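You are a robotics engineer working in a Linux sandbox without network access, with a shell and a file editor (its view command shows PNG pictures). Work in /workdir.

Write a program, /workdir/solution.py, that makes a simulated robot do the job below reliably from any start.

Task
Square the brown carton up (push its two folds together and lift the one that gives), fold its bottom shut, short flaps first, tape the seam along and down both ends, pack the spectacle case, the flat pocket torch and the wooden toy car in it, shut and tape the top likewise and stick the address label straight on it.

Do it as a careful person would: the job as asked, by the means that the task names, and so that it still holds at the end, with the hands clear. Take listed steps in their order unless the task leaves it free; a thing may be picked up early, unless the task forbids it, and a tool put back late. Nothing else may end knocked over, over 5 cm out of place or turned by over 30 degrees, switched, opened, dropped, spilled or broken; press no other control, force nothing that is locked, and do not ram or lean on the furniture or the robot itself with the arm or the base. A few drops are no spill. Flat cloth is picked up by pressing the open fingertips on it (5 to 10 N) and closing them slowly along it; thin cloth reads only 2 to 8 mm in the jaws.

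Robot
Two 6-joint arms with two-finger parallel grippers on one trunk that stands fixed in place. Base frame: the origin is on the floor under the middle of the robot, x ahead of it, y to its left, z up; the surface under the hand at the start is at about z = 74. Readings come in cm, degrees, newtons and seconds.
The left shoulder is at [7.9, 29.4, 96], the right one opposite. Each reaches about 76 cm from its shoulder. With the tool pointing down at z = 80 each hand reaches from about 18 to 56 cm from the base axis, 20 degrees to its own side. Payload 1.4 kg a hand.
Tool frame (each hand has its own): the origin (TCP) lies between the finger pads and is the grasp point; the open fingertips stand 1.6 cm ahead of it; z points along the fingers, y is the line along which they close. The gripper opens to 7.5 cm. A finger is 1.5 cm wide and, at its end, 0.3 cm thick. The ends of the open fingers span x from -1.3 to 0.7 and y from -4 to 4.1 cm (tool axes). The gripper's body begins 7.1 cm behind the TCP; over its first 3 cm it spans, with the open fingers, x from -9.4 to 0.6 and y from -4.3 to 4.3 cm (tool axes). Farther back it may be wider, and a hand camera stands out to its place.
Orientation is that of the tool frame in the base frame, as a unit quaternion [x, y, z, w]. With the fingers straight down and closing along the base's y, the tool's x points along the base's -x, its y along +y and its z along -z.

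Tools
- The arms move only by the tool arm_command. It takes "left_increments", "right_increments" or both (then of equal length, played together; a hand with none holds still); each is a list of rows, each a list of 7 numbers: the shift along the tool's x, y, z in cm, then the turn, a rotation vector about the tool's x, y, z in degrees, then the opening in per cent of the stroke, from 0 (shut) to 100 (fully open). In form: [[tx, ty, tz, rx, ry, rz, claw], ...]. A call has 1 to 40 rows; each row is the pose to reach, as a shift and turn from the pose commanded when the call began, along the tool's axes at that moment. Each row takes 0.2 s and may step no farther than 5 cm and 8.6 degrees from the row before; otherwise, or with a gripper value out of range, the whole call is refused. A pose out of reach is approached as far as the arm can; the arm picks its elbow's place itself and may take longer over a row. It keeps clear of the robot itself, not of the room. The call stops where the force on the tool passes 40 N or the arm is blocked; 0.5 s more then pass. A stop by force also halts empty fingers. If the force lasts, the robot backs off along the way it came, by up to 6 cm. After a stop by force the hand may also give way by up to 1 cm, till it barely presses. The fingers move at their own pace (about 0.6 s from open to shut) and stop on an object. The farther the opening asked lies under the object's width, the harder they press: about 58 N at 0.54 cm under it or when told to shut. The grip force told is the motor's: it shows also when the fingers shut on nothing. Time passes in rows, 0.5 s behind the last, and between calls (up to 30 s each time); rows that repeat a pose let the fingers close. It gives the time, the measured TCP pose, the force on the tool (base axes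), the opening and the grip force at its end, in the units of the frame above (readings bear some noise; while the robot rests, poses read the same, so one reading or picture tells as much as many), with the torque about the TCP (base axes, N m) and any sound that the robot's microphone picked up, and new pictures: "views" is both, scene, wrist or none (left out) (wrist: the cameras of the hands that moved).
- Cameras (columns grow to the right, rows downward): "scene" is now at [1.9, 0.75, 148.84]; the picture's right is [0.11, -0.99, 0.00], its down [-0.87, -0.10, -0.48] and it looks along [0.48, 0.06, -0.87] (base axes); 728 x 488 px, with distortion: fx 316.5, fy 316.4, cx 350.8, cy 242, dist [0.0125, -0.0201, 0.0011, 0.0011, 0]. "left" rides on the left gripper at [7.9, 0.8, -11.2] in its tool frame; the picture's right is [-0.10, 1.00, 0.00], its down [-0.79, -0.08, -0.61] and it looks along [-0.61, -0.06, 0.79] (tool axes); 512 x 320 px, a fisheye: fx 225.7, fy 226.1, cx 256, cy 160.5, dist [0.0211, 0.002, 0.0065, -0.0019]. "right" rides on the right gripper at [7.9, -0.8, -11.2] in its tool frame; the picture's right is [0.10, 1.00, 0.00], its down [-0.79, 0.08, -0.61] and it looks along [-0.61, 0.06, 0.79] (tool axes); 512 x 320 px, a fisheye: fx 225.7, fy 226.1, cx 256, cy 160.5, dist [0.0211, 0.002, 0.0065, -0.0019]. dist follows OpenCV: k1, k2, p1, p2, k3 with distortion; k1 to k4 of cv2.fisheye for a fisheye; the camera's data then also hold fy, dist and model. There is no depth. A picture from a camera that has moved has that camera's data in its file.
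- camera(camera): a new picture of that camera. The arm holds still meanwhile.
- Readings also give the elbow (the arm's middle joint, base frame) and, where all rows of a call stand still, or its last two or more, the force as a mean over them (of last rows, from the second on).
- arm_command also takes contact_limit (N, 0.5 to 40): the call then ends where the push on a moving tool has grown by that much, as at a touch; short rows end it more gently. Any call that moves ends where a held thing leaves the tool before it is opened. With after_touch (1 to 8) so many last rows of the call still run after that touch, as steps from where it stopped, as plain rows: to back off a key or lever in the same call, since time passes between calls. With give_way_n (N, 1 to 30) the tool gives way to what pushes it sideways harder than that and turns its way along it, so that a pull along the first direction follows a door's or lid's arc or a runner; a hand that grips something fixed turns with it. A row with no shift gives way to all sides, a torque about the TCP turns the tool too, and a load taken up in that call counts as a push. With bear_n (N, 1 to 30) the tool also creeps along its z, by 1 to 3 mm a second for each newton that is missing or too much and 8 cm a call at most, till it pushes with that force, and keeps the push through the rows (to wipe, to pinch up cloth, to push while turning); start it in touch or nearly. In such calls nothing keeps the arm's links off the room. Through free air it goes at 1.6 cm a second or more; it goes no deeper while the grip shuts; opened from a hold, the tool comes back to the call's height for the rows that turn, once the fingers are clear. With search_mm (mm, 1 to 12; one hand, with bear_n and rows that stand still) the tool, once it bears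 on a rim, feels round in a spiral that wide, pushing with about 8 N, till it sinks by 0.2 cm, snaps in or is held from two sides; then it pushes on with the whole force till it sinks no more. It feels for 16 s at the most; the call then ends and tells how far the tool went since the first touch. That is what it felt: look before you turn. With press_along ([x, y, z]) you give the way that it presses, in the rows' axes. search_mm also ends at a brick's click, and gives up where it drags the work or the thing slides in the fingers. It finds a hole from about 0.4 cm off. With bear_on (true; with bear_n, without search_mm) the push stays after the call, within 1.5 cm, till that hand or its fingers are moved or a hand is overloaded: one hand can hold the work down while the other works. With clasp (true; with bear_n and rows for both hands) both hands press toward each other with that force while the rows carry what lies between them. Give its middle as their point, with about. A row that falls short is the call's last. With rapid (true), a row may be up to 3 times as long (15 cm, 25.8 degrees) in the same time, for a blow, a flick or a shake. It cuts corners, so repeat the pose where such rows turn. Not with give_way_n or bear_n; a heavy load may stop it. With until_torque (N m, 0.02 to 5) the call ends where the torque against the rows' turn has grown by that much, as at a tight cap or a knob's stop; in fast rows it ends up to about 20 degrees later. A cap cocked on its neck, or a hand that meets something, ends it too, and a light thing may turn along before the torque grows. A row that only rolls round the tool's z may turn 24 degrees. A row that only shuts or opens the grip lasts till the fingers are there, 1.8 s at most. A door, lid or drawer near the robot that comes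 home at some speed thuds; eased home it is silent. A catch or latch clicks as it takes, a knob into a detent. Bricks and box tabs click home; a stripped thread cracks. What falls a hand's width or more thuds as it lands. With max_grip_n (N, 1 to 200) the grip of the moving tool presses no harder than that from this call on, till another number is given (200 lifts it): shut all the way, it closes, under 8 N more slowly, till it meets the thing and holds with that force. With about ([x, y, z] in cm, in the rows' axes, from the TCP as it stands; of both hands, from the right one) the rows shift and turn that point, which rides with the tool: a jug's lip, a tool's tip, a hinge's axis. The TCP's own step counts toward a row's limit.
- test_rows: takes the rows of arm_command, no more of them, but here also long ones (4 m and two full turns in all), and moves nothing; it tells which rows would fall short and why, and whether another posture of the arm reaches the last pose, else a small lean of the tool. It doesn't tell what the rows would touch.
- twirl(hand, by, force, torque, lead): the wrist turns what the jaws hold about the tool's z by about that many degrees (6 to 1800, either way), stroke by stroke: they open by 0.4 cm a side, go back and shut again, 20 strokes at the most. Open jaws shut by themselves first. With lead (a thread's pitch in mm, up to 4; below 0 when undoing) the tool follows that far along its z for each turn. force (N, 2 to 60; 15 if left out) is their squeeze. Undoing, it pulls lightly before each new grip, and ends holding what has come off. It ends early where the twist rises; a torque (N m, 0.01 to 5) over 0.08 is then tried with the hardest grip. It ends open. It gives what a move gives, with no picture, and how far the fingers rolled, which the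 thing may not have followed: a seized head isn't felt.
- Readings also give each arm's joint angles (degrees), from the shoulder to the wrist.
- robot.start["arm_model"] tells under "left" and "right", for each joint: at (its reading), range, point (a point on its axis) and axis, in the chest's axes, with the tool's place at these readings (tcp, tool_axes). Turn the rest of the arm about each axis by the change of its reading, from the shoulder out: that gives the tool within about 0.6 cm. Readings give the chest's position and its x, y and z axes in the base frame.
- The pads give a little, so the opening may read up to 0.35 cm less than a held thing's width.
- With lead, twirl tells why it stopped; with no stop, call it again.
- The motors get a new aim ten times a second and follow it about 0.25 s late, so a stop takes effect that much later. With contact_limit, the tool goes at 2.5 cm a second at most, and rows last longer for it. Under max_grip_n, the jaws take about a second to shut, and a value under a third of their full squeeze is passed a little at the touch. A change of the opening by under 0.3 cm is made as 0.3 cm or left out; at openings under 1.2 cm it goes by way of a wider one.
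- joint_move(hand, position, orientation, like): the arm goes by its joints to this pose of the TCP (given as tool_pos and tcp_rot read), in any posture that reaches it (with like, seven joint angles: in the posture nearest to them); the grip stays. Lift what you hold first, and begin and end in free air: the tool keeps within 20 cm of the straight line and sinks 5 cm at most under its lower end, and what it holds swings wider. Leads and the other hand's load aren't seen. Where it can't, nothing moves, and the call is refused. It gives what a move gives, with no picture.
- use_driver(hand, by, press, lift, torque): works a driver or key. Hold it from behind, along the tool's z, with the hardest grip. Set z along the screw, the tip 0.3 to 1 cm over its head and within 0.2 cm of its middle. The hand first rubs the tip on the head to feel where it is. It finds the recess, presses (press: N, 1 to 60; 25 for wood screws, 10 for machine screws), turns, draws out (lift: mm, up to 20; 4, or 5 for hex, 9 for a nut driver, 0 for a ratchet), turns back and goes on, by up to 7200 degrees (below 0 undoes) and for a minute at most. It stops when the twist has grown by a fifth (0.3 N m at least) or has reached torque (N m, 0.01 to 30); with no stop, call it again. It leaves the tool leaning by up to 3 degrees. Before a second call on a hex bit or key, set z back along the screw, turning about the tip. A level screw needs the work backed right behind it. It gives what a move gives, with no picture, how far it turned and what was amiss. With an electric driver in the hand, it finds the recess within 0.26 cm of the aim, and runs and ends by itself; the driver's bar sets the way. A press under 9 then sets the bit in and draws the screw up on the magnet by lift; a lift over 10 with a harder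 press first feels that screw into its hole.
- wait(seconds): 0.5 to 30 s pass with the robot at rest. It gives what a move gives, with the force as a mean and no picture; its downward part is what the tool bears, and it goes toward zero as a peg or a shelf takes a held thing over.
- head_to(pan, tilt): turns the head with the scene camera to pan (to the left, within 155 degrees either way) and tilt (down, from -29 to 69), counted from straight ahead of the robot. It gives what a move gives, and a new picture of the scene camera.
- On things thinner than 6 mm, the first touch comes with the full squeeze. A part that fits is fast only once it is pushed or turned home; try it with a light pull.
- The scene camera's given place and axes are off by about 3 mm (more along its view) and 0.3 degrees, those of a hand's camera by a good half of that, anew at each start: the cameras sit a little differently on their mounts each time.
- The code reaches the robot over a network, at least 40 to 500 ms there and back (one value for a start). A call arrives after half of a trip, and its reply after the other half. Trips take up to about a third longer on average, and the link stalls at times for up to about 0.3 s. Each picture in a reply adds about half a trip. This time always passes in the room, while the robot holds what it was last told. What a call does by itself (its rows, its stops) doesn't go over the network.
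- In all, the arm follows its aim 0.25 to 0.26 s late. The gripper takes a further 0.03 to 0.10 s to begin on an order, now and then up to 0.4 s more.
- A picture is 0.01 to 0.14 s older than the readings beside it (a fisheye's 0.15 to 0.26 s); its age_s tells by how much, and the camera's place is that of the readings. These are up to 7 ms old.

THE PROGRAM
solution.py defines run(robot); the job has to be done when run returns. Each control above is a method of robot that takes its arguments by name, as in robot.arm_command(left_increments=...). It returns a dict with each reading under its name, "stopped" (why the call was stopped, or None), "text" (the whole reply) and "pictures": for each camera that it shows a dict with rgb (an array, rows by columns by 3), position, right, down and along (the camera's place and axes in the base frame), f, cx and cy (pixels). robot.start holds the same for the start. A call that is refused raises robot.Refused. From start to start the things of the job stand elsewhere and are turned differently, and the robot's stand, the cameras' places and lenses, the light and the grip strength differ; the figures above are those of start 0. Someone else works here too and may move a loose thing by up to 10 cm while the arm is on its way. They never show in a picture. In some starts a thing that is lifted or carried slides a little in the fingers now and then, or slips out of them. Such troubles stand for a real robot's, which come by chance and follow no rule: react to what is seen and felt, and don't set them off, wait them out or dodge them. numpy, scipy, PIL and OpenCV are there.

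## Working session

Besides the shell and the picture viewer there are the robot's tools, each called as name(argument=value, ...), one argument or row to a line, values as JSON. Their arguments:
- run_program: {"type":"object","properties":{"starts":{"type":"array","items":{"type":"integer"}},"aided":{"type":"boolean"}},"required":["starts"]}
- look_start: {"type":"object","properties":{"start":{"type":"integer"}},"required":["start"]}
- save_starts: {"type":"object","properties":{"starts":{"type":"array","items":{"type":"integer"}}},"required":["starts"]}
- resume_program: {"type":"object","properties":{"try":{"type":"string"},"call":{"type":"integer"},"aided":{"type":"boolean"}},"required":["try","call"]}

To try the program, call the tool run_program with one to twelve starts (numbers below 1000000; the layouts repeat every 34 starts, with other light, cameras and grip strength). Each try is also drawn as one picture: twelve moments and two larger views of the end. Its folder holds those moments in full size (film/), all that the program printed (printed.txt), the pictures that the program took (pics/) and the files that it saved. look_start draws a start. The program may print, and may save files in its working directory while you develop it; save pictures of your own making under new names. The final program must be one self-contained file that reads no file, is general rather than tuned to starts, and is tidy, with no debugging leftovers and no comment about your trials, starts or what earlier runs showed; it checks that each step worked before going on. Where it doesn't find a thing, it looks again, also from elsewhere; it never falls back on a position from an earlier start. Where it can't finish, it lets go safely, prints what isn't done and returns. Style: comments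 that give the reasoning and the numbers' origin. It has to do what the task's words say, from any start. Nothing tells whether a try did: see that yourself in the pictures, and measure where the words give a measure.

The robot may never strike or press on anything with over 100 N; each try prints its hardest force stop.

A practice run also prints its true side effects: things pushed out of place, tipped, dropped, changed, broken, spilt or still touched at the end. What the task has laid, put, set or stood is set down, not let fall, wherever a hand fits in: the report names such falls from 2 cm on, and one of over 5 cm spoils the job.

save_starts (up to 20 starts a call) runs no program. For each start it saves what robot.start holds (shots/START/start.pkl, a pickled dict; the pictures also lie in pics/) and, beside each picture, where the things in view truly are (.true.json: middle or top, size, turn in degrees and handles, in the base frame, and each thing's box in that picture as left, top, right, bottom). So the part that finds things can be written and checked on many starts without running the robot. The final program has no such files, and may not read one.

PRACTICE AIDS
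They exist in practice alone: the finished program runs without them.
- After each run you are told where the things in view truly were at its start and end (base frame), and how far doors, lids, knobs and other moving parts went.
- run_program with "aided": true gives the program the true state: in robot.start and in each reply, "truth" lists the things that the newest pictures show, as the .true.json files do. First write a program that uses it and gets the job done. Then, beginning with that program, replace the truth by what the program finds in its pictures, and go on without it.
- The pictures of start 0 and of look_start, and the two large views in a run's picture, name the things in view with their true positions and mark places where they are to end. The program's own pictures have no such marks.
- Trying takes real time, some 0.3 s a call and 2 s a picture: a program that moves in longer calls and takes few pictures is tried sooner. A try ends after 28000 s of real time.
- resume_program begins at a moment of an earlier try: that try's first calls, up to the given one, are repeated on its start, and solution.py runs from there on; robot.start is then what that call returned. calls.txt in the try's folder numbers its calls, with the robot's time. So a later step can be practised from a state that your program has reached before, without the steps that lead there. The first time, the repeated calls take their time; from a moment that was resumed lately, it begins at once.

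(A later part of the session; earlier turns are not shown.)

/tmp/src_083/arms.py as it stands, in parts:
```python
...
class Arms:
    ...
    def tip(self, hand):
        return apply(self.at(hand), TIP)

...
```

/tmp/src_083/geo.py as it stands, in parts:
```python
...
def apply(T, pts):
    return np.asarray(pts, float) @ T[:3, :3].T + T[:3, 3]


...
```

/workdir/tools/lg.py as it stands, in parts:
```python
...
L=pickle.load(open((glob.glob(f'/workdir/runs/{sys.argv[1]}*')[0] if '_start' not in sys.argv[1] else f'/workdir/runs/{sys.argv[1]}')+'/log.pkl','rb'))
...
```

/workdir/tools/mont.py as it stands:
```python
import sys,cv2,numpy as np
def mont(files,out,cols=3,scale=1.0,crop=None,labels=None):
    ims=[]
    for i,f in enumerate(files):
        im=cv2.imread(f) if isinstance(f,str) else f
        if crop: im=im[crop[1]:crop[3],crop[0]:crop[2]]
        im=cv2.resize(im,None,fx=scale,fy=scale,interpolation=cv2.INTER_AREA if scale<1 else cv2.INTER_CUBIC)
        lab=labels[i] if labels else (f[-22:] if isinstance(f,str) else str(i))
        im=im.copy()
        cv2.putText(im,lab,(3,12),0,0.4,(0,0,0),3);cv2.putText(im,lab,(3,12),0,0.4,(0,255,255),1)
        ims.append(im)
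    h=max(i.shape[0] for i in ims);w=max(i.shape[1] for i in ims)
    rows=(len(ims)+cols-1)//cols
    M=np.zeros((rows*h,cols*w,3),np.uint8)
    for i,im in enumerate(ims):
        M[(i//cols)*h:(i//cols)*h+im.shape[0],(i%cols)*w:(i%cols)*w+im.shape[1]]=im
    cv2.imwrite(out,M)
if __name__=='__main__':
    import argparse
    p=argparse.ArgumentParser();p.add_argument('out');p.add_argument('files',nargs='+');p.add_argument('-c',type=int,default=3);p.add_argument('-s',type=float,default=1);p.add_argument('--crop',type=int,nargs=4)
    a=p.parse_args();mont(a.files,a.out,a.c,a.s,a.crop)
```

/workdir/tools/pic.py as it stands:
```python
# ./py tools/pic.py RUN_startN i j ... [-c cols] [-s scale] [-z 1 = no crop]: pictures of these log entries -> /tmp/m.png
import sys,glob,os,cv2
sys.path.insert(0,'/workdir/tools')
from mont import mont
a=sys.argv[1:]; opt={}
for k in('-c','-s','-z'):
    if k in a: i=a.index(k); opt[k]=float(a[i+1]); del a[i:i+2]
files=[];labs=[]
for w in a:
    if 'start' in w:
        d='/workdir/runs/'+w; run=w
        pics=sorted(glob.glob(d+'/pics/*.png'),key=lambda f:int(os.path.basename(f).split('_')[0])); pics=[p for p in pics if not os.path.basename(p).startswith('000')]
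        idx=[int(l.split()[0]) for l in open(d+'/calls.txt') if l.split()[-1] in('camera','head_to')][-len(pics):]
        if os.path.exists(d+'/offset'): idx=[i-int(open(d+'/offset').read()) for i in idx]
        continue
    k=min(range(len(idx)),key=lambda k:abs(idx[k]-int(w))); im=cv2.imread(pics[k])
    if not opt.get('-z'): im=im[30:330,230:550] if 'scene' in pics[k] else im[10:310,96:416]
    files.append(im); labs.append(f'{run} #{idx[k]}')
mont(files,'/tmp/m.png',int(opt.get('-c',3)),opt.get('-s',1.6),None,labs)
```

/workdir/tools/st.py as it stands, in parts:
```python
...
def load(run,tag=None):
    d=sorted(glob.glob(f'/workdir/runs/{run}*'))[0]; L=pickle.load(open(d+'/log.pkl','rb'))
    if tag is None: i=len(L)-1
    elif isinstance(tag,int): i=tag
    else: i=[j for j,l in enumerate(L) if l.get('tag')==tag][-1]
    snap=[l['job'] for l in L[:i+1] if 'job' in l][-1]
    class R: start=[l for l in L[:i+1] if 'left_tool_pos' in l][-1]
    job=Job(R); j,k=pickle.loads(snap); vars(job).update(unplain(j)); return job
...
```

```bash
cd /workdir; sed -n 1,205p src/steps4.py
```

```text
# ---------------------------------------------------------------- shutting an end
KEPT = 0.57  # the share of a bend that a crease keeps if it has lasted 10 s


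def iron(p, azimuth, steeper=0):
    """Finger ends at p, pointing down so far that the fingers' slanted edge lies level for 11 cm behind them."""
    return pointing(p, 54 + steeper, azimuth, 180)


@again_if_missed
def bend_short_flap(job, k):
    """Takes a short flap by its edge and bends it in as far as the hand fits between the long flaps.

    A push could not begin this: the finger ends slide on the flaps from about 8 degrees on, and the soft tube shears away.
    """
    carton = job.carton

    def way(last, *choice):
        held = [carton.hinge(k, share * last) @ pinch(*choice, reach=7.2) for share in (0, 0.3, 0.55, 0.8, 1)]
        return [shifted(held[0], 4.5 * Z)] + held

    plan = feasible(job.choose("right", way, [(55, 50, 45), (-3, -1.5, 0, 1.5, 3), range(-50, 51, 10), (1, -1)], enough=2.0,
                               opening=[OPEN] * 2 + [0.4] * 4, skip=["carton"], work=[carton.but(shear=90).blocks(held=k)] * 6,
                               cost=lambda last, along, slant, flip: 0.1 * (55 - last) + 0.004 * abs(slant)), "bend a short flap")
    grasp_flap(job, "right", OPEN, plan.way[:2])
    job.move("right", *plan.way[2:], step=1.2, turn=4)
    job.call("wait", seconds=10)
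    job.move("right", *plan.way[4:2:-1], step=1.2, turn=5)
    job.put_carton(carton.folded(k, KEPT * plan.choice[0]))
    off_flap(job, "right", k)


@again_if_missed
def iron_short_flap(job, k, last):
    """Presses straight down on the bent flap's edge, which needs no second hand. Down between the walls, the
    flap squares the tube. The finger ends point to the right flap's crease, so that one can be pressed past level."""
    carton, first = job.carton.but(shear=90), job.carton.upper[k]
    # The flap's angle, how far the finger ends are past its edge and over it, and the force.
    stages = [(first, 3.8, 2.5, 0), (first, 3.8, -0.4, 0), (50, 3.5, -0.4, 3), (70, 2.8, -0.4, 5), (88, 2.2 + k, -0.4, 6)]
    tips = [carton.on_flap(k, angle, FLAP) + past * carton.seam + up * Z for angle, past, up, _ in stages]
    tips.append(carton.on_flap(k, last, 6.2) if k == 0 else tips[-1])

    def way(swing, steeper):
        return [iron(p, bearing(carton.seam) + swing, steeper * share) for p, share in zip(tips, (0, 0, 0, 0, 0.3, 1))]

    plan = feasible(job.choose("right", way, [(0, -8, 8), (5, 10) if k else (12, 18)], opening=0, skip=["carton"],
                               work=[carton.blocks(held=k)] * 6, cost=lambda swing, _: 0.05 * abs(swing)), "press a short flap")
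    arrive(job, "right", 0, plan.way)
    job.move("right", *[loaded("right", job.ahead("right", T), (-stage[3] * Z, apply(T, TIP)))
                        for T, stage in zip(plan.way[1:], stages[1:] + stages[-1:])], step=1.2)
    job.call("wait", seconds=10)
    job.move("right", *plan.way[4::-1], step=1.5)
    job.put_carton(carton.folded(k, KEPT * last))


def off_the_end(carton, T):
    """The way out of a pinch on a long flap. The wrist rises, for it is close to its limit and to the robot's stand."""
    return turned(drawn_back(T, 5.5), carton.across, 12, apply(T, -4 * Z))


@again_if_missed
def pinch_long_flap(job, k):
    """Takes a long flap near its left end, with the fingers along its crease. The near one has been spread by a
    guessed angle, so the jaws come wider."""
    carton, toward, wide = (job.carton, 1, 5.5) if k == 1 else (job.carton, -1, OPEN)

    def way(along, slant):
        held = [carton.hinge(k, angle) @ pinch(along * toward, -slant * toward, -toward, 6.3) for angle in (carton.upper[k], 30, 62, 78)]
        return [shifted(held[0], 4.5 * carton.hinge(k)[:3, 2]), *held, off_the_end(carton, held[-1])]

    shut = carton.folded(0, 90).folded(2, 90)
    work = [shut.blocks()] * 2 + [shut.blocks(held=k)] * 2 + [[]] * 2
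    plan = job.choose("left", way, [(9.0, 9.4), (90, 86, 82, 76, 70, 60)], opening=[wide - 0.5] * 2 + [1] * 4, skip=["carton"],
                      work=work, mates=[job.body("right")] * 6, enough=2.0,
                      cost=lambda along, slant: along - 9.0 + (0.2 if k == 1 else 0.05) * (90 - slant))
    grasp_flap(job, "left", wide, feasible(plan, "take a long flap by its end").way[:2])


def folding(job, k, *angles):
    """The left hand's poses for these angles of the long flap that it holds."""
    return holding(job, "left", [job.carton.folded(k, angle) for angle in angles], k)


def fold_long_flap(job, k, angle):
    angles = np.linspace(job.carton.upper[k], angle, 2 + int(abs(angle - job.carton.upper[k]) / 8))
    job.move("left", *folding(job, k, *angles[1:]), step=1.2, turn=4)
    job.put_carton(job.carton.folded(k, angle))


def spread_near_flap(job):
    """The right hand bends its flap out of the way and leaves it."""
    *out, back = holding(job, "right", [job.carton.folded(3, SPREAD * share) for share in (0.6, 1, 0.45)])
    job.move("right", *out, step=1.2, turn=5, hold=8)
    job.move("right", back, step=1.2, turn=5)
    job.put_carton(job.carton.folded(3, 0.45 * SPREAD))
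    off_flap(job, "right", 3)


def hold_short_flaps(job):
    """Lays the slanted edge of the right hand's fingers across both short flaps and presses them level.

    Left as they spring back, they would jam the first long flap.
    """
    carton = job.carton
    level = carton.middle + (HEIGHT / 2 - 0.1) * Z

    def way(swing, lean, aside):
        edge = level - aside * carton.across
        forward = heading(bearing(carton.seam) + swing)
        T = turned(iron(edge + 5.6 * forward, bearing(forward)), carton.seam, lean, edge)
        # The left flap stands higher, and the heel of the fingers must not come down in front of its edge.
        return [shifted(T, up * Z - back * forward) for up, back in ((11, 2), (5.5, 2), (3.7, 0), (0, 0))]

    work = [carton.blocks()] + [carton.folded(0, 120).folded(2, 120).folded(1, a).blocks() for a in (0, 0, 20)]
    plan = feasible(job.choose("right", way, [(0, 8, 16, 24), (0, 10, 20), (0, 1, 2, 3)], opening=0, skip=["carton"], work=work,
                               mates=job.shapes("left", folding(job, 1, 32) * 4), cost=lambda swing, lean, aside: 0.02 * (swing + lean)),
                    "hold the short flaps")
    job.opening["right"] = 0
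    job.travel("right", plan.way[0])
    *down, low = [job.ahead("right", T) for T in plan.way[1:]]
    job.move("right", *down, loaded("right", low, (-7 * Z, level)), step=1.2, hold=2)
    return plan.way[0]


def finish_long_flap(job, k):
    """The left hand folds as far as its finger under the flap allows. There the right one takes over and presses the flap
    level for a while. Otherwise it would spring back so far that one hand could not press both long flaps down."""
    fold_long_flap(job, k, 60)
    for angle in range(64, 81, 4):
        lag = job.lag("left")
        fold_long_flap(job, k, angle)
        # Once that finger is caught on the end wall, the hand tips the carton and lags by 1.3 cm more with each step.
        if (job.lag("left") - lag)[2] > 0.45:
            fold_long_flap(job, k, angle - 4)
            break
    eased, carton = *folding(job, k, job.carton.upper[k] - 4), see_again(job)

    def way(along, *slope):
        spots = [carton.on_flap(k, angle, 5.4 / sin(angle)) + along * carton.seam for angle in (72, 90)]
        return [pointing(p, *slope) for p in (spots[0] + 5 * Z, *spots)]

    work = [carton.folded(k, angle).blocks() for angle in (55, 76, 92)]
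    plan = feasible(job.choose("right", way, [(4, 7), (45, 55, 65), range(-60, 91, 30), (0, 180, 90, -90)], opening=0, enough=1.5,
                               skip=["carton"], work=work, mates=[job.body("left")] * 3,
                               cost=lambda along, pitch, azimuth, roll: 0.02 * (65 - pitch) + 0.03 * along), "press a long flap")
    job.opening["right"] = 0
    job.travel("right", plan.way[0])
    on, level = [job.ahead("right", T) for T in plan.way[1:]]
    job.move("right", shifted(on, 2.2 * Z), step=1)
    job.feel(["right"], -Z, 4, 0.35, 3.2)
    # Should the press fail, the flap springs back as from a short bend.
    job.opening["left"], job.carton = 1.6, carton.folded(k, 38)
    # From a flap that is steeper than 75 degrees, which is 1.7 cm over level here, the right hand would push the carton away.
    # One that is so low may rest on the left finger and not yield at all.
    sink = max(-0.1, job.tip("right")[2] - apply(plan.way[2], TIP)[2] - 1.7)
    with contextlib.suppress(Stopped):
        job.glide([eased], [shifted(job.aim["right"], -sink * Z)], step=0.5, hold=3)
    job.move("left", off_the_end(carton, eased), step=1.2, turn=3)
    job.move("right", loaded("right", level, (-8 * Z, apply(level, TIP))), step=1)
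    job.call("wait", seconds=10)
    job.move("right", on, plan.way[0], step=1.2)
    job.put_carton(carton.folded(k, KEPT * 90))
    job.park("right")
    see_again(job)


def flap_left_up(job):
    """1 if the far long flap stands up, which leaves the dark inside in view. -1 if the near one does, which then
    juts out beyond the carton's end. Else 0."""
    carton, sight = see_again(job), job.look()
    body, card = sight.draw(carton.panels()) > 0, sight.mask("card")
    inside = sight.draw([prism(carton.T @ pose(2.2 * Y), oblong(6.5, 3.4), *[HEIGHT / 2 + CARD] * 2)]) > 0
    inside &= ~sight.behind(job.body("left"), 0.2)
    dark = sight.light < np.percentile(sight.light[card & body], 80) - 1.0
    beyond = sight.draw([apply(carton.hinge(3, 48), [[x, 0, z] for x in (0, LENGTH / 2) for z in (0, FLAP)])]) > 0
    beyond &= ~grown(body, 4) & ~job.printed(sight)
    if TRACE: print("   dark", (dark & inside).sum(), inside.sum(), "jut", (card & beyond).sum(), beyond.sum())
    # The edge of the dark hand may take up 40 of the pixels.
    return 1 if (dark & inside).sum() > 40 + 0.2 * inside.sum() else -int((card & beyond).sum() > 0.4 * beyond.sum())


def seam_gapes(job):
    """A shut seam is a fifth darker than the card at the most."""
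    sight = job.look()
    sharp = sight.dark_line(job.carton.T @ pose([5, 0, HEIGHT / 2 + CARD]), 8, 4, sight.mask("card"))[1]
    if TRACE: print("   gape %.2f" % sharp)
    return sharp > 0.45


@again_if_missed
def press_long_flaps(job):
    """Presses the long flaps down with a finger on each, near their left ends, and stays there.

    If the fingers miss one, they come again more to that side.
    """
    aside = 0.0
    for _ in range(4):
        carton = job.carton
        shut = carton.but(upper=None)
        top = carton.middle + (HEIGHT / 2 + CARD) * Z - 7 * carton.seam + aside * carton.across
        plan = feasible(job.choose("left", lambda pitch: [pointing(top + up * Z, pitch, bearing(carton.seam)) for up in (7.5, 0)],
                                   [(25, 35, 45, 55)], cost=lambda pitch: 0.02 * abs(pitch - 38), opening=OPEN, skip=["carton"],
                                   work=[carton.blocks(), shut.blocks()]), "press the long flaps")
```

```bash
cd /workdir; sed -n 205,262p src/steps4.py; grep -n "== spread_near_flap" -A60 runs/083_start111/printed.txt | cut -c1-150 | head -50
```

```text
                                   work=[carton.blocks(), shut.blocks()]), "press the long flaps")
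        arrive(job, "left", OPEN, plan.way)
        job.settle({"left": plan.way[0]}, turn=True)
        low = job.ahead("left", plan.way[1])
        job.move("left", low, loaded("left", low, (-16 * Z, top)), step=1, hold=2)
        # Nearer to the seam the fingers have more lever on the flaps.
        job.opening["left"] = 3.5
        job.move("left", loaded("left", shifted(low, -aside * carton.across), (-14 * Z, top)), hold=4)
        job.put_carton(shut)
        side = 0 if carton.upper is None else flap_left_up(job)
        if not side and job.tip("left")[2] < top[2] + 1.6 and not (carton.upper and seam_gapes(job)):
            return
        # A finger that has gone between the flaps must not hook them.
        job.jaws("left", 2.2)
        job.move("left", low, plan.way[0], step=1.5)
        job.put_carton(job.carton.but(upper=carton.upper))
        see_again(job)
        aside = aside + 1.1 * side if side else aside / 2
    raise Failed("the long flaps do not go down")


def shut_far_flap(job):
    take_long_flap(job, "right", [job.carton.folded(3, SPREAD), at_bench(job, job.carton, 90)])
    steer(job, "right")
    pinch_long_flap(job, 1)
    spread_near_flap(job)
    steer(job, "left")
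    if job.carton.upper[1] > 0:
        fold_long_flap(job, 1, 0)
    above = hold_short_flaps(job)
    fold_long_flap(job, 1, 32)
    job.move("right", above, step=2)
    job.put_carton(job.carton.folded(0, 88).folded(2, 88))
    finish_long_flap(job, 1)


def shut_near_flap(job):
    slide_to(job, job.bench, 3.5, 10)
    job.park("right")
    pinch_long_flap(job, 3)
    steer(job, "left")
    finish_long_flap(job, 3)


def shut_end(job):
    """Short flaps, then long flaps, as far as they are not folded yet. A flap that has been level rests at 50 degrees."""
    ready_gun(job)
    slide_to(job, job.bench, 2.5, 6)
    job.park("left")
    # The goods leave room for a flap to go 16 degrees past level.
    for k, last in ((0, 106 if job.packed else 115), (2, 88)):
        if job.carton.upper[k] < 20:
            bend_short_flap(job, k)
            see_again(job, 8)
        if job.carton.upper[k] < 48:
            iron_short_flap(job, k, last)
            see_again(job)
    for k, step in ((1, shut_far_flap), (3, shut_near_flap)):
86:== spread_near_flap #318 t845 cpu180
87-   seen [ 42.7 -27.   87. ] -67 90 moved [ 1.1 -0.5] err [ 0.6 -0.1 -0.4] 0 true shear [89.7] tilt 87
88-== hold_short_flaps #323 t864 cpu181
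89-   seen [ 39.6 -27.7  87. ] -71 90 moved [-1.4 -1.4] err [ 0.7 -0.4 -0.8] -1 true shear [90.2] tilt 90
90-   seen [ 37.6 -25.6  87. ] -69 90 moved [-2.  2.] err [ 0.1  0.1 -0. ] 0 true shear [89.6] tilt 90
91-== finish_long_flap #350 t927 cpu182
92-== slide_to #350 t927 cpu182
93-   seen [ 37.7 -25.8  87. ] -69 90 moved [ 0.1 -0.2] err [ 0.2 -0.  -0. ] 0 true shear [89.6] tilt 90
94-   seen [ 38.4 -25.8  87. ] -72 90 moved [ 0.7 -0. ] err [ 0.2  0.1 -0.2] 0 true shear [89.6] tilt 89
95-   seen [ 43.5 -25.4  87. ] -62 90 moved [2.5 0.8] err [-0.8 -0.7 -1.9] 2 true shear [89.8] tilt 98
96-   seen [ 45.9 -22.7  87. ] -64 90 moved [2.4 2.7] err [-0.   0.1 -0. ] 1 true shear [89.6] tilt 90
97-== finish_long_flap #382 t994 cpu184
98-== shut_end #383 t1003 cpu185
99-   seen [ 45.8 -22.7  87. ] -64 90 moved [-0.1 -0. ] err [-0.1  0.1 -0. ] 1 true shear [89.6] tilt 90
100-   clasp 2.3 lacking 2.6 nearer 0.0 give 0.12
101-   clasp 2.3 lacking -1.4 nearer 0.3 give 0.12
102-   seen [ 40.1 -19.   87. ] -57 90 moved [-0.4  0.5] err [ 0.1  0.1 -0. ] 1 true shear [89.7] tilt 90
103-   seen [ 40.1 -19.   87. ] -58 90 moved [-0.  0.] err [ 0.1  0.2 -0. ] 0 true shear [89.7] tilt 90
104-   clasp 2.0 lacking -2.2 nearer 0.0 give 0.12
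105-   seen [ 39.7 -19.5  87. ] -48 90 moved [-0.8  0. ] err [ 0.   0.2 -0. ] 0 true shear [89.7] tilt 90
106-== slide_to #400 t1041 cpu187
107-   seen [ 39.5 -19.5  87. ] -47 90 moved [-0.2 -0.1] err [ 0.   0.3 -0. ] 0 true shear [89.8] tilt 90
108-   seen [ 37.7 -21.8  87. ] -44 90 moved [-2.  -2.4] err [ 0.1  0.1 -0. ] 1 true shear [89.6] tilt 90
109-   dark 337 360 jut 120 132
110-   seen [ 32.  -20.3  87. ] -57 90 moved [-5.7  1.5] err [-0.2  0.8 -1.7] -1 true shear [88.7] tilt 90
111-   seen [ 32.1 -19.8  87. ] -59 90 moved [0.1 0.5] err [ 0.1  0.3 -0. ] 0 true shear [89.6] tilt 90
112-   seen [ 29.1 -18.3  87. ] -59 90 moved [-2.9  2.1] err [ 0.3  0.1 -0.2] -1 true shear [88.6] tilt 90
113-   dark 97 181 jut 112 144
114-   carton not seen
115-   taping: lost sight of the carton
116-   carton not seen
117-Trouble: lost sight of the carton
118-   at #449  ['tape_seam:2569', 'see_again:1772']
119-   carton not seen
120-Trouble: lost sight of the carton
121-   at #455  ['take_stock:3015', 'see_again:1772']
122-   carton not seen
123-Trouble: lost sight of the carton
124-   at #461  ['take_stock:3015', 'see_again:1772']
125-   carton not seen
126-Trouble: lost sight of the carton
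127-   at #467  ['take_stock:3015', 'see_again:1772']
128-#476 t1210 r [ 38.  -60.5  82. ] e [ 0.2 -0.2 -0.3] 1 F [ 2. -2. -1.] w 0.0 stopped in row 4 (right hand): the held thing left the tool; the comma
129-== moved tape gun #494 t1245 cpu202
130-== return_gun #495 t1245 cpu202
131-Not done: tape the bottom; turn the carton over; pack the goods; fold the top shut; tape the top; stick the label on
132-== done #495 t1245 cpu202
133-                                                                                                                                                  
```

```bash
cd /workdir; ./py tools/pic.py 083_start111 350 360 383 400 405 410 416 425 -c 4 -s 1; cat tools/tr.py; ./py tools/tr.py 083_start111 325 430 "back bottom" | awk '{k=$0; sub(/^[0-9]+ /,"",k); if(k!=p) print; p=k}' | head -40
```

```text
# ./py tools/tr.py RUN [i j]: carton truth at each scene picture
import sys,pickle,glob
L=pickle.load(open((glob.glob(f'/workdir/runs/{sys.argv[1]}*')[0] if '_start' not in sys.argv[1] else f'/workdir/runs/{sys.argv[1]}')+'/log.pkl','rb'))
a,b=(int(sys.argv[2]),int(sys.argv[3])) if len(sys.argv)>3 else (0,len(L))
for i in range(a,min(b+1,len(L))):
    t={x['name'].replace('brown carton ',''):x for x in L[i].get('truth') or []}
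    c=t.get('brown carton'); g=lambda k:round(t[k]['now']) if k in t else '-'
    if len(sys.argv)>4:
        for n in sys.argv[4:]:
            for k,x in t.items():
                if n in k: print(i,k,x.get('centre'),x.get('yaw'),x.get('tilt'))
    elif c and 'left_cmd' not in L[i] and 'right_cmd' not in L[i]: print(i,c.get('centre'),c.get('yaw'),c.get('tilt'),'walls',*[g(k+' wall') for k in('left','back','right')],'bot',*[g(k+' bottom flap') for k in('left','right','front','back')],'top',*[g(k+' top flap') for k in('left','right','front','back')],L[i].get('tag',''))
325 back bottom flap [45.5, -23.8, 96.5] None None
326 back bottom flap [43.7, -24.8, 95.1] None None
327 back bottom flap [43.6, -24.9, 94.8] None None
328 back bottom flap [43.2, -25.1, 94.2] None None
329 back bottom flap [43.0, -25.2, 93.9] None None
330 back bottom flap [42.9, -25.3, 93.5] None None
331 back bottom flap [42.7, -25.4, 93.6] None None
333 back bottom flap [42.7, -25.5, 93.6] None None
344 back bottom flap [42.9, -25.6, 93.7] None None
345 back bottom flap [41.9, -24.1, 93.7] None None
346 back bottom flap [41.7, -24.2, 92.3] None None
347 back bottom flap [41.7, -24.2, 92.2] None None
348 back bottom flap [42.3, -24.1, 94.8] None None
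355 back bottom flap [42.9, -24.5, 95.1] None None
357 back bottom flap [45.2, -24.8, 94.9] None None
358 back bottom flap [49.5, -22.4, 94.9] None None
359 back bottom flap [49.6, -22.3, 94.9] None None
361 back bottom flap [49.7, -22.3, 94.9] None None
362 back bottom flap [49.8, -22.3, 94.8] None None
363 back bottom flap [49.9, -22.3, 94.7] None None
373 back bottom flap [49.8, -22.3, 94.7] None None
374 back bottom flap [49.8, -22.3, 95.0] None None
376 back bottom flap [50.4, -22.2, 94.9] None None
377 back bottom flap [50.4, -21.1, 94.9] None None
380 back bottom flap [50.7, -20.8, 94.9] None None
388 back bottom flap [49.5, -21.3, 94.9] None None
389 back bottom flap [49.8, -21.3, 94.9] None None
390 back bottom flap [44.4, -16.5, 94.9] None None
391 back bottom flap [44.4, -16.4, 94.9] None None
397 back bottom flap [43.5, -17.3, 94.9] None None
398 back bottom flap [43.5, -16.3, 94.9] None None
399 back bottom flap [43.5, -16.2, 94.9] None None
408 back bottom flap [43.3, -16.3, 94.9] None None
410 back bottom flap [43.2, -16.3, 94.9] None None
411 back bottom flap [42.4, -17.6, 94.7] None None
412 back bottom flap [42.2, -17.7, 95.6] None None
415 back bottom flap [42.1, -18.5, 96.0] None None
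416 back bottom flap [39.9, -18.8, 96.0] None None
417 back bottom flap [39.1, -18.5, 97.4] None None
418 back bottom flap [39.0, -18.5, 97.4] None None
```

View /tmp/m.png

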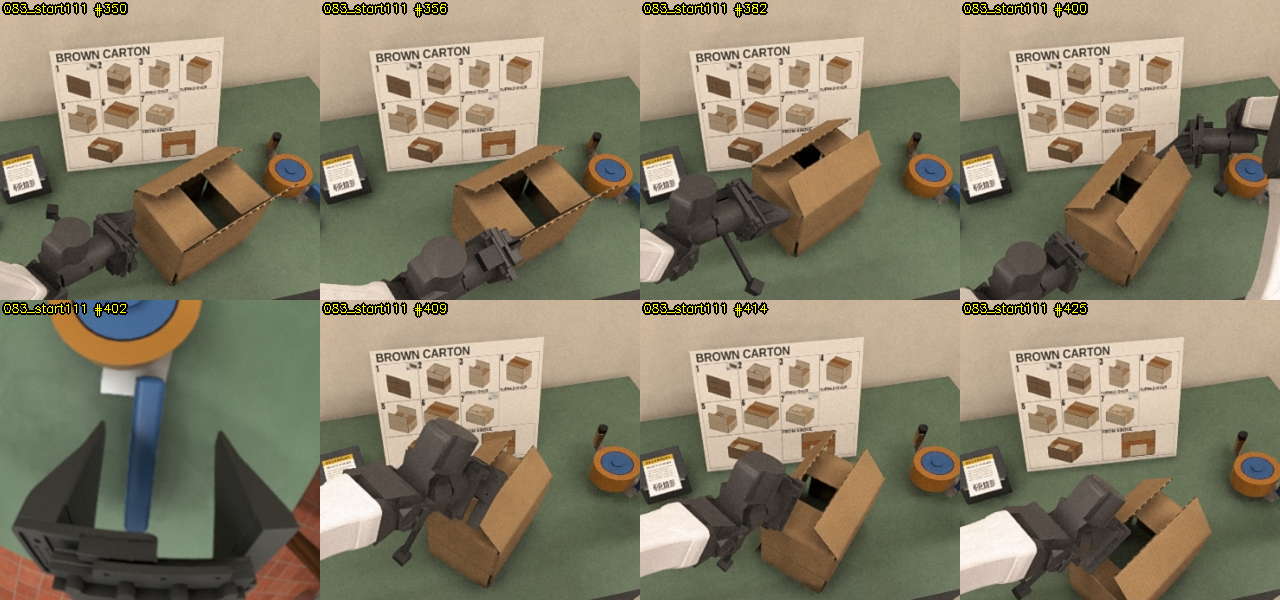

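```bash
cd /workdir; sed -n 262,272p src/steps4.py; ./py tools/lg.py 083_start111 357 381 | cut -c1-130; ./py tools/tr.py 083_start111 356 382 | cut -c1-130; cat > tools/presses.py <<'E'
# the right hand's press on each long flap: height over level, force, the flap's true angle
import sys,pickle,glob,numpy as np
from scipy.spatial.transform import Rotation as R
for run in sys.argv[1:]:
  for d in sorted(glob.glob(f'/workdir/runs/{run}_start*')):
    try: L=pickle.load(open(d+'/log.pkl','rb'))
    except Exception: continue
    out=[]
    for i,l in enumerate(L):
        if l.get('tag')=='finish_long_flap':
            for j in range(i-1,i-10,-1):
                m=L[j]
                if 'right_cmd' in m and 'right_cmd' not in L[j+1] and 'left_cmd' not in L[j+1] and L[j+1]['t']-m['t']>9:
                    m=L[j+1]; tip=np.array(m['right_tool_pos'])+R.from_quat(m['right_tcp_rot']).apply([-.3,0,1.6])
                    t={x['name'].replace('brown carton ',''):x for x in m.get('truth') or []}
                    fl=[round(t[k]['now']) for k in t if k.startswith(('front','back')) and 'flap' in k and t[k]['now']>15 and t[k]['centre'][2]>82]
                    out.append('%.1f F%.0f %s'%(tip[2]-(92.4 if tip[2]>89 else 84.8),m['right_ft_force'][2],fl)); break
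    print(d.split('/')[-1],' | '.join(out))
E
./py tools/presses.py 082 083
```

```text
    for k, step in ((1, shut_far_flap), (3, shut_near_flap)):
        if job.carton.upper[k] < 48:
            step(job)
    job.park("left")


# ---------------------------------------------------------------- taping
END = LENGTH / 2 + CARD + ROLLER  # from the carton's middle to the roller on an end wall
TAIL = 4.8  # the tape goes about so far down the ends on the leaflet
WALL_SWERVE = 0.45  # on the left end, the play in the wrist lets the roller go so much farther from the robot than it reads

357 t941 l tip [ 27.5 -23.9  98.4] lag [ 0.1 -0.4 -0.5] az -64 p -0 y [0.9 0.4 0.3] F [-1.  3.  1.] w 0.26 
358 t946 l tip [ 35.7 -20.4  98.4] lag [ 0.  -0.6  1.7] az -65 p -2 y [ 0.5  0.2 -0.9] F [-2.  0.  4.] w 0.26 
359 t948 l tip [ 35.9 -20.2  98.2] lag [ 0.  -0.6  1.9] az -65 p -2 y [ 0.4  0.2 -0.9] F [-0. -1.  5.] w 0.26 
360 t949 l tip [ 36.1 -20.1  97.9] lag [-0.1 -0.6  2. ] az -65 p -3 y [ 0.4  0.1 -0.9] F [-1.  0.  6.] w 0.26 
361 t950 l tip [ 36.2 -20.   97.5] lag [-0.2 -0.6  2.1] az -65 p -3 y [ 0.3  0.1 -0.9] F [-1. -0.  6.] w 0.26 
362 t951 l tip [ 36.4 -19.9  97.2] lag [-0.2 -0.6  2.2] az -66 p -3 y [ 0.3  0.1 -1. ] F [-2. -3.  5.] w 0.26 
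363 t952 l tip [ 36.6 -19.8  96.7] lag [-0.2 -0.6  2.3] az -66 p -3 y [ 0.2  0.  -1. ] F [-3.  1.  7.] w 0.26 
365 t958 r tip [ 42.8 -30.2  99.3] lag [-0.1  0.1  0.1] az -29 p 65 y [0.5 0.9 0. ] F [-1. -1. -1.] w 0.0 
366 t960 r tip [ 43.  -30.2  96.3] lag [-0.2  0.1  0. ] az -30 p 65 y [ 0.5  0.9 -0. ] F [2. 0. 1.] w 0.0 
367 t961 r tip [ 43.  -30.2  96.1] lag [-0.1  0.1  0.1] az -30 p 65 y [0.5 0.9 0. ] F [ 0. -0.  1.] w 0.0 
368 t962 r tip [ 42.9 -30.2  95.6] lag [-0.2  0.1  0. ] az -30 p 65 y [ 0.5  0.9 -0. ] F [3. 1. 0.] w 0.0 
369 t963 r tip [ 42.9 -30.1  95.3] lag [-0.2  0.2  0.1] az -30 p 65 y [ 0.5  0.9 -0. ] F [1. 0. 2.] w 0.0 
370 t964 r tip [ 43.  -30.2  95.1] lag [-0.2  0.1  0.1] az -30 p 65 y [0.5 0.9 0. ] F [0. 0. 2.] w 0.0 
371 t966 r tip [ 43.  -30.2  94.8] lag [-0.1  0.2  0.2] az -30 p 65 y [0.5 0.9 0. ] F [1. 1. 1.] w 0.0 
372 t967 r tip [ 43.  -30.2  94.4] lag [-0.2  0.1  0.2] az -30 p 65 y [0.5 0.9 0. ] F [-0.  0.  2.] w 0.0 
373 t968 r tip [ 43.  -30.2  94.1] lag [-0.2  0.2  0.2] az -30 p 65 y [0.5 0.9 0. ] F [1. 1. 2.] w 0.0 
374 t969 r tip [ 43.  -30.2  93.8] lag [-0.2  0.1  0.2] az -30 p 65 y [0.5 0.9 0. ] F [ 0. -0.  1.] w 0.0 
375 t970 r tip [ 42.9 -30.2  93.4] lag [-0.2  0.1  0.3] az -30 p 65 y [0.5 0.9 0. ] F [-1.  0.  4.] w 0.0 
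376 t972 l tip [ 36.7 -19.8  95.9] lag [ 0.1 -0.5  0.9] az -65 p -1 y [ 0.2  0.1 -1. ] F [-1.  1.  3.] w 1.58 
376 t972 r tip [ 42.9 -30.2  93.3] lag [-0.2  0.1  0. ] az -30 p 65 y [ 0.5  0.9 -0. ] F [-1. -1. -0.] w 0.0 
377 t974 l tip [ 34.5 -14.7  94.7] lag [ 0.2 -0.4 -0.5] az -64 p 14 y [ 0.1  0.3 -0.9] F [ 2. -2. -2.] w 1.58 
378 t976 r tip [ 43.2 -30.1  92.3] lag [1.2 0.  0.8] az -29 p 65 y [0.5 0.9 0. ] F [-0.  1. 10.] w 0.0 
380 t989 r tip [ 43.  -30.3  99.1] lag [ 0.  -0.1 -0.1] az -30 p 65 y [0.5 0.9 0. ] F [ 0. -0. -0.] w 0.0 
381 t994 r tip [  9.1 -54.3 102. ] lag [-0.3  0.  -0.3] az -83 p 80 y [ 1.   0.1 -0. ] F [ 0. -1. -1.] w 0.0 
356 [30.4, -28.5, 87.2] -72.0 89 walls 90 90 90 bot 87 87 -18 50 top -1 - 1 0 
364 [37.1, -28.6, 88.9] -64.0 98 walls 90 90 90 bot 89 88 70 49 top -1 - 1 13 
379 [38.2, -26.5, 87.1] -66.0 90 walls 90 90 90 bot 89 89 77 49 top -1 1 0 - 
382 [38.6, -26.4, 87.1] -65.0 90 walls 90 90 90 bot 87 87 44 49 top -1 - 0 2 finish_long_flapTraceback (most recent call last):
  File "/workdir/tools/presses.py", line 13, in <module>
    if 'right_cmd' in m and 'right_cmd' not in L[j+1] and 'left_cmd' not in L[j+1] and L[j+1]['t']-m['t']>9:
                                                                                       ~~~~~~^^^^^
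KeyError: 't'
```

```bash
cd /workdir; sed -n 272,487p src/steps4.py
```

```text
class Seam:
    """The roller's place is given by how far it is along the seam, from the middle toward the left end, and how high
    over the top. The gun hangs nose down and leans back by so many degrees."""

    def __init__(self, carton):
        self.top, self.way = carton.middle + (HEIGHT / 2 + CARD) * Z, -carton.seam
        self.across, self.grip = carton.across, TAPING_GRIP
        self.line = self.aside = 0.0  # across the seam: where the roller should read, and where it is told to go for that

    def hand(self, along, height, lean, forward=0.0, down=0.0):
        """The command for that pose of the gun, with these pushes (N) at the roller."""
        nose = self.way * sin(lean) - Z * cos(lean)
        G = pose(self.top + along * self.way + self.aside * self.across + height * Z, frame(cross(Z, self.way), x=nose))
        return loaded("right", G @ self.grip, (forward * self.way - down * Z, G[:3, 3]), (GUN_WEIGHT * Z, apply(G, GUN_MIDDLE)))

    def roller(self, job):
        p = (job.at("right") @ inv(self.grip))[:3, 3] - self.top
        return p @ self.way, p[2], p @ self.across

    def go(self, job, *stages, step=0.6, **options):
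        """As the gun leans, the soft wrist lets the roller stray by up to 2 cm, so each move steers it back to its line."""
        self.aside = np.clip(self.aside + np.clip(0.8 * (self.line - self.roller(job)[2]), -1.5, 1.5), -4, 4)
        job.move("right", *[self.hand(*stage) for stage in stages], step=step, turn=3, **options)
        return self.roller(job)[:2]

    def centre(self, job, height):
        """Tape sticks only with the roller within 1.5 cm of the seam, which is about how far it strays from its reading.
        So the head compares the roller's black near end, 2.4 cm from its middle, with the seam ahead of it."""
        sight, here = job.look(), pose(self.top + self.roller(job)[0] * self.way, frame(Z, x=self.way))
        end, black = sight.dark_line(here @ pose([1, 2.4, height]), 9, 2, ~sight.mask("blue"))
        seam, sharp = sight.dark_line(here @ pose(7 * X), 8, 4, sight.mask("card"))
        if TRACE: print("   centre %.1f %.2f %.1f %.2f" % (end, black, seam, sharp))
        if black > 0.2:
            self.line = np.clip(self.roller(job)[2] + end - (seam if sharp > 0.06 else 0), -2.5, 2.5)


def pin_plan(job, seam, lean):
    """The left finger ends on the far long flap, clear of the gun's way over the left half."""
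    run = [(1, ROLLER, -10), (5, ROLLER, -25), (8, ROLLER, lean), (END + 2.5, ROLLER, lean), (END + 2, -TAIL, lean),
           (END + 5, -TAIL, lean + 20)]
    mates = job.shapes("right", [seam.hand(*stage) for stage in run])
    carton = job.carton

    def way(along, *slope):
        return [pointing(seam.top + along * seam.way + 6 * carton.across, *slope)] * len(run)

    def cost(along, pitch, azimuth, roll):
        return 0.003 * abs(roll) + 0.05 * abs(along - 3) + 0.06 * (42 - pitch)

    return feasible(job.choose("left", way, [(0, 3, 5, 7), (20, 27, 35, 42), range(-120, -59, 10), (0, -45, 45, -90, 90)], cost,
                               opening=0, skip=["carton"], work=[carton.blocks()] * len(run), mates=mates),
                    "hold the carton for the tape")


def begin_strip(job, seam):
    """Up the right end and along half of the seam.

    The head cannot see that end. This tells whether it sounded right there: tape rips where a strip begins and as it
    is laid, and it snaps where a strip ends.
    """
    go = partial(seam.go, job)
    job.travel("right", seam.hand(-10, ROLLER + 2.5, 4), 0.6)
    seam.centre(job, seam.roller(job)[1])
    go((-END - 4, ROLLER + 2, 0), (-END - 6, -1, 4), (-END - 6, -TAIL, 8), step=1.5)
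    since, middle = len(job.heard), seam.line
    # The wrist gives 1.4 cm a newton along the seam, so a push finds the wall wherever it exactly is.
    wall = go((-END, -TAIL, 8, 3), step=1, hold=2)[0]
    for push, aside in ((4.5, 0), (6, 0), (6, -0.8), (6, 0.8), (7, 0)):
        seam.line = middle + aside
        wall = go((wall, -TAIL, 8, push), hold=2)[0]
        go((wall, -TAIL + 1.8, 8, push), hold=1)
        whole = "rip" in job.heard[since:]
        if TRACE: print("   wall", len(LOG) - 1, push, aside, whole)
        if whole:
            break
        go((wall, -TAIL + 1.8, 8, 0), (wall, -TAIL, 8, 0), step=1)
    since = len(job.heard)
    go((wall, -2, 8, push))
    for height in np.arange(-1.6, 5.5, 0.4):
        if go((wall, height, 8, 4))[0] > wall + 1.5:
            break
    else:
        raise Stopped("the roller does not get over the carton's edge")
    # The strip ends if the roller goes on for more than about 3 cm round the edge without pressing.
    level = go((wall + 1.8, height, 8, 0, 5), hold=2)[1]
    level = go((wall + 4, level, 6, 0, 5))[1]
    seam.centre(job, ROLLER)
    level = go((-4, level, -3, 0, 5))[1]
    whole = whole and "snap" not in job.heard[since:]
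    level = go((1, level, -10, 0, 5))[1]
    # The gun lies up to 3 cm farther forward or back in the fingers than meant, which shows in the top's height.
    seam.grip = pose((ROLLER - level) * X) @ seam.grip
    job.load["right"] = filled(gun_blocks(inv(seam.grip)))
    return whole


def shift_hold(job, seam, lean):
    """Half the seam holds the flaps, so the left hand can make way."""
    pin = pin_plan(job, seam, lean).way[0]
    job.move("left", shifted(job.at("left"), 2 * Z + 2 * seam.way), shifted(job.at("left"), 5 * Z + 6 * seam.way))
    job.opening["left"] = 0
    job.travel("left", shifted(pin, 3 * Z))
    job.press("left", pin, -15 * Z)


def round_the_edge(job, seam, lean):
    """Rolls on till the roller sinks. Gives its reading along the seam there, and the one for the top's height."""
    go, level = partial(seam.go, job), ROLLER
    # The wrist's play changes with the lean, so the gun takes the lean for the end wall while it still feels the top.
    for along, tilt in ((4, -24), (6, -38), (7.5, lean), (8.7, lean)):
        level = go((along, level, tilt, 0, 5))[1]
    for along in np.arange(END - 3, END + 4.5, 0.8):
        end, height = go((along, level, lean, 0, 5.5), step=0.4)
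        if height < level - 1.1:
            return end, level - ROLLER
    raise Stopped("the roller does not get to the carton's edge")


def end_strip(job, seam, lean):
    """Along the rest of the seam and down the left end, where the blade cuts the tape as the gun is tilted up."""
    go = partial(seam.go, job)
    seam.centre(job, ROLLER)
    end, under = round_the_edge(job, seam, lean)
    seam.line = middle = seam.line - WALL_SWERVE
    # A roller that came back less than 1.2 cm under the top would ride up on the edge again. If it does, it comes lower.
    under -= max(0, go((end + 0.3, under - 1.2, lean))[1] - under + 1.2)
    end = go((end, under - 1.2, lean), (end - 2.5, under - 1.2, lean, -3), hold=2)[0]
    for push, aside in ((4, 0), (6, 0), (6, -0.9), (6, 0.9)):
        seam.line = middle + aside
        if go((end, under - 1.1, lean, -push - 0.5), hold=2)[1] > under + 0.5:
            if TRACE: print("   rides up", len(LOG) - 1)
            under -= 0.8
            go((end, under + 2, lean, 0, 4), (end + 1.5, under + 2, lean, 0, 4), (end + 1.5, under - 1.2, lean), hold=1)
            go((end, under - 1.2, lean, -3), hold=2)
        since = len(job.heard)
        go((end, under - TAIL + 0.2, lean, -push))
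        if TRACE: print("   end", len(LOG) - 1, push, aside, job.heard[since:])
        if "rip" in job.heard[since:] or aside > 0:
            break
        go((end, under - TAIL, lean), (end, under - 1.1, lean), step=1)
    since = len(job.heard)
    for tilt in range(lean + 8, lean + 27, 6):
        go((end, under - TAIL + 0.2, tilt, -3.5))
        if "snap" in job.heard[since:]:
            break
    go((end + 6, under - TAIL, tilt), (end + 6, 6, tilt / 2), step=1.5)


def draw_tape(job):
    """Lays one strip. On the left end the gun leans as far back as the wrist allows, which keeps the blade off the wall."""
    seam = Seam(job.carton)
    whole = begin_strip(job, seam)
    stages = [(8, ROLLER), (END, -1), (END, -TAIL)]
    lean = next((a for a in (-52, -49, -46) if all(solve("right", seam.hand(*s, a, -2.5))[1] > 3 for s in stages)), -44)
    shift_hold(job, seam, lean)
    end_strip(job, seam, lean)
    return whole


def tape_shows(job):
    """Whether the head sees tape on every centimetre of the seam and of the first 3 cm down the left end."""
    carton, sight = job.carton, job.look()
    top = carton.middle + (HEIGHT / 2 + CARD) * Z
    spots = [top + along * carton.seam for along in range(-10, 11)]
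    spots += [top - (LENGTH / 2 + CARD) * carton.seam - down * Z for down in (0, 1, 2, 3)]
    px = sight.project([[p + aside * carton.across for aside in (-1, 0, 1)] for p in spots]).round().astype(int)
    return bool(sight.mask("tape")[px[..., 1], px[..., 0]].any(1).all())


@again_if_missed
@again_if_lost
def tape_once(job, name):
    """If the roller goes astray, the gun has slid in the fingers, and the next try takes it afresh."""
    def grip(gun):
        if room_for_taping_grip(job, gun) < -1:
            raise Missed("cannot reach the tape gun")
        return TAPING_GRIP

    ready_gun(job)
    slide_to(job, taping_place(job), 2.2, 4)
    take_gun(job, grip)
    carton, since = job.carton, len(job.heard)
    try:
        press_long_flaps(job)
        if differ(job.carton.T, carton.T, 3.5, 7):
            raise Failed("the carton has been pushed away")
        whole = draw_tape(job)
    except Failed as trouble:
        if TRACE: print("   taping:", trouble)
        if job.heard[since:].count("rip") < 5:
            job.put_carton(job.carton.but(upper=carton.upper))
        if isinstance(trouble, Slipped):
            raise
        whole = False
        along, height, _ = Seam(carton).roller(job)
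        if room(job.body("right"), job.blocks["carton"]) < 3:
            job.move("right", shifted(job.at("right"), 5 * Z + (-2 if along > 0 > height else 3) * carton.seam), step=1.5)
    if room(job.body("left"), job.blocks["carton"]) < 3:
        job.move("left", shifted(drawn_back(job.at("left"), 1.5), 4 * Z), step=1.2)
    if not whole:
        job.park("left")
    set_down(job, "right")
    return whole


def tape_seam(job):
    """Tapes the folded end while the left hand holds it shut, and goes over it again if the strip has a gap."""
    for _ in range(4):
        whole = tape_once(job, "tape gun")
        job.park("left")
        see_again(job)
        if whole and tape_shows(job):
            return
    raise Failed("the tape does not cover the seam")
```

```bash
cd /workdir; sed -i "s/L\[j+1\]\['t'\]-m\['t'\]>9/'left_tool_pos' in L[j+1] and j+3<=i/" tools/presses.py; ./py tools/presses.py 082 083
```

```text
082_start64 -0.3 F7 [90, 49] | -0.1 F4 [86, 48]
082_start65 0.4 F19 [90, 48] | 0.1 F16 [90, 50]
082_start66 0.2 F19 [90, 48]
082_start67 0.1 F17 [90, 49] | -0.2 F14 [90, 50]
082_start68 0.5 F22 [90, 51]
082_start70 
082_start71 -0.1 F9 [90, 48]
082_start74 -0.3 F8 [90, 44]
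082_start75 0.3 F16 [90, 50] | -0.0 F16 [90, 50]
082_start77 
082_start80 0.5 F22 [90, 50]
082_start90 0.4 F17 [90, 48] | 0.3 F14 [80, 58]
083_start100 0.2 F20 [90, 48] | -0.0 F14 [90, 50]
083_start102 0.5 F22 [90, 50] | 0.2 F19 [90, 50]
083_start104 0.3 F14 [90, 48] | 0.0 F12 [90, 50]
083_start105 -0.1 F11 [90, 47] | -0.4 F7 [90, 50]
083_start108 -0.3 F11 [90, 48] | -0.4 F5 [87, 49]
083_start110 
083_start111 -0.1 F9 [77, 49]
083_start113 0.4 F24 [90, 51] | 0.1 F15 [90, 51]
083_start114 0.4 F24 [90, 49] | 0.2 F23 [90, 50]
083_start115 -0.0 F10 [90, 47] | -0.3 F8 [90, 50]
083_start116 -0.2 F7 [90, 31]
083_start124 0.2 F23 [90, 48] | -0.0 F17 [90, 50]
```

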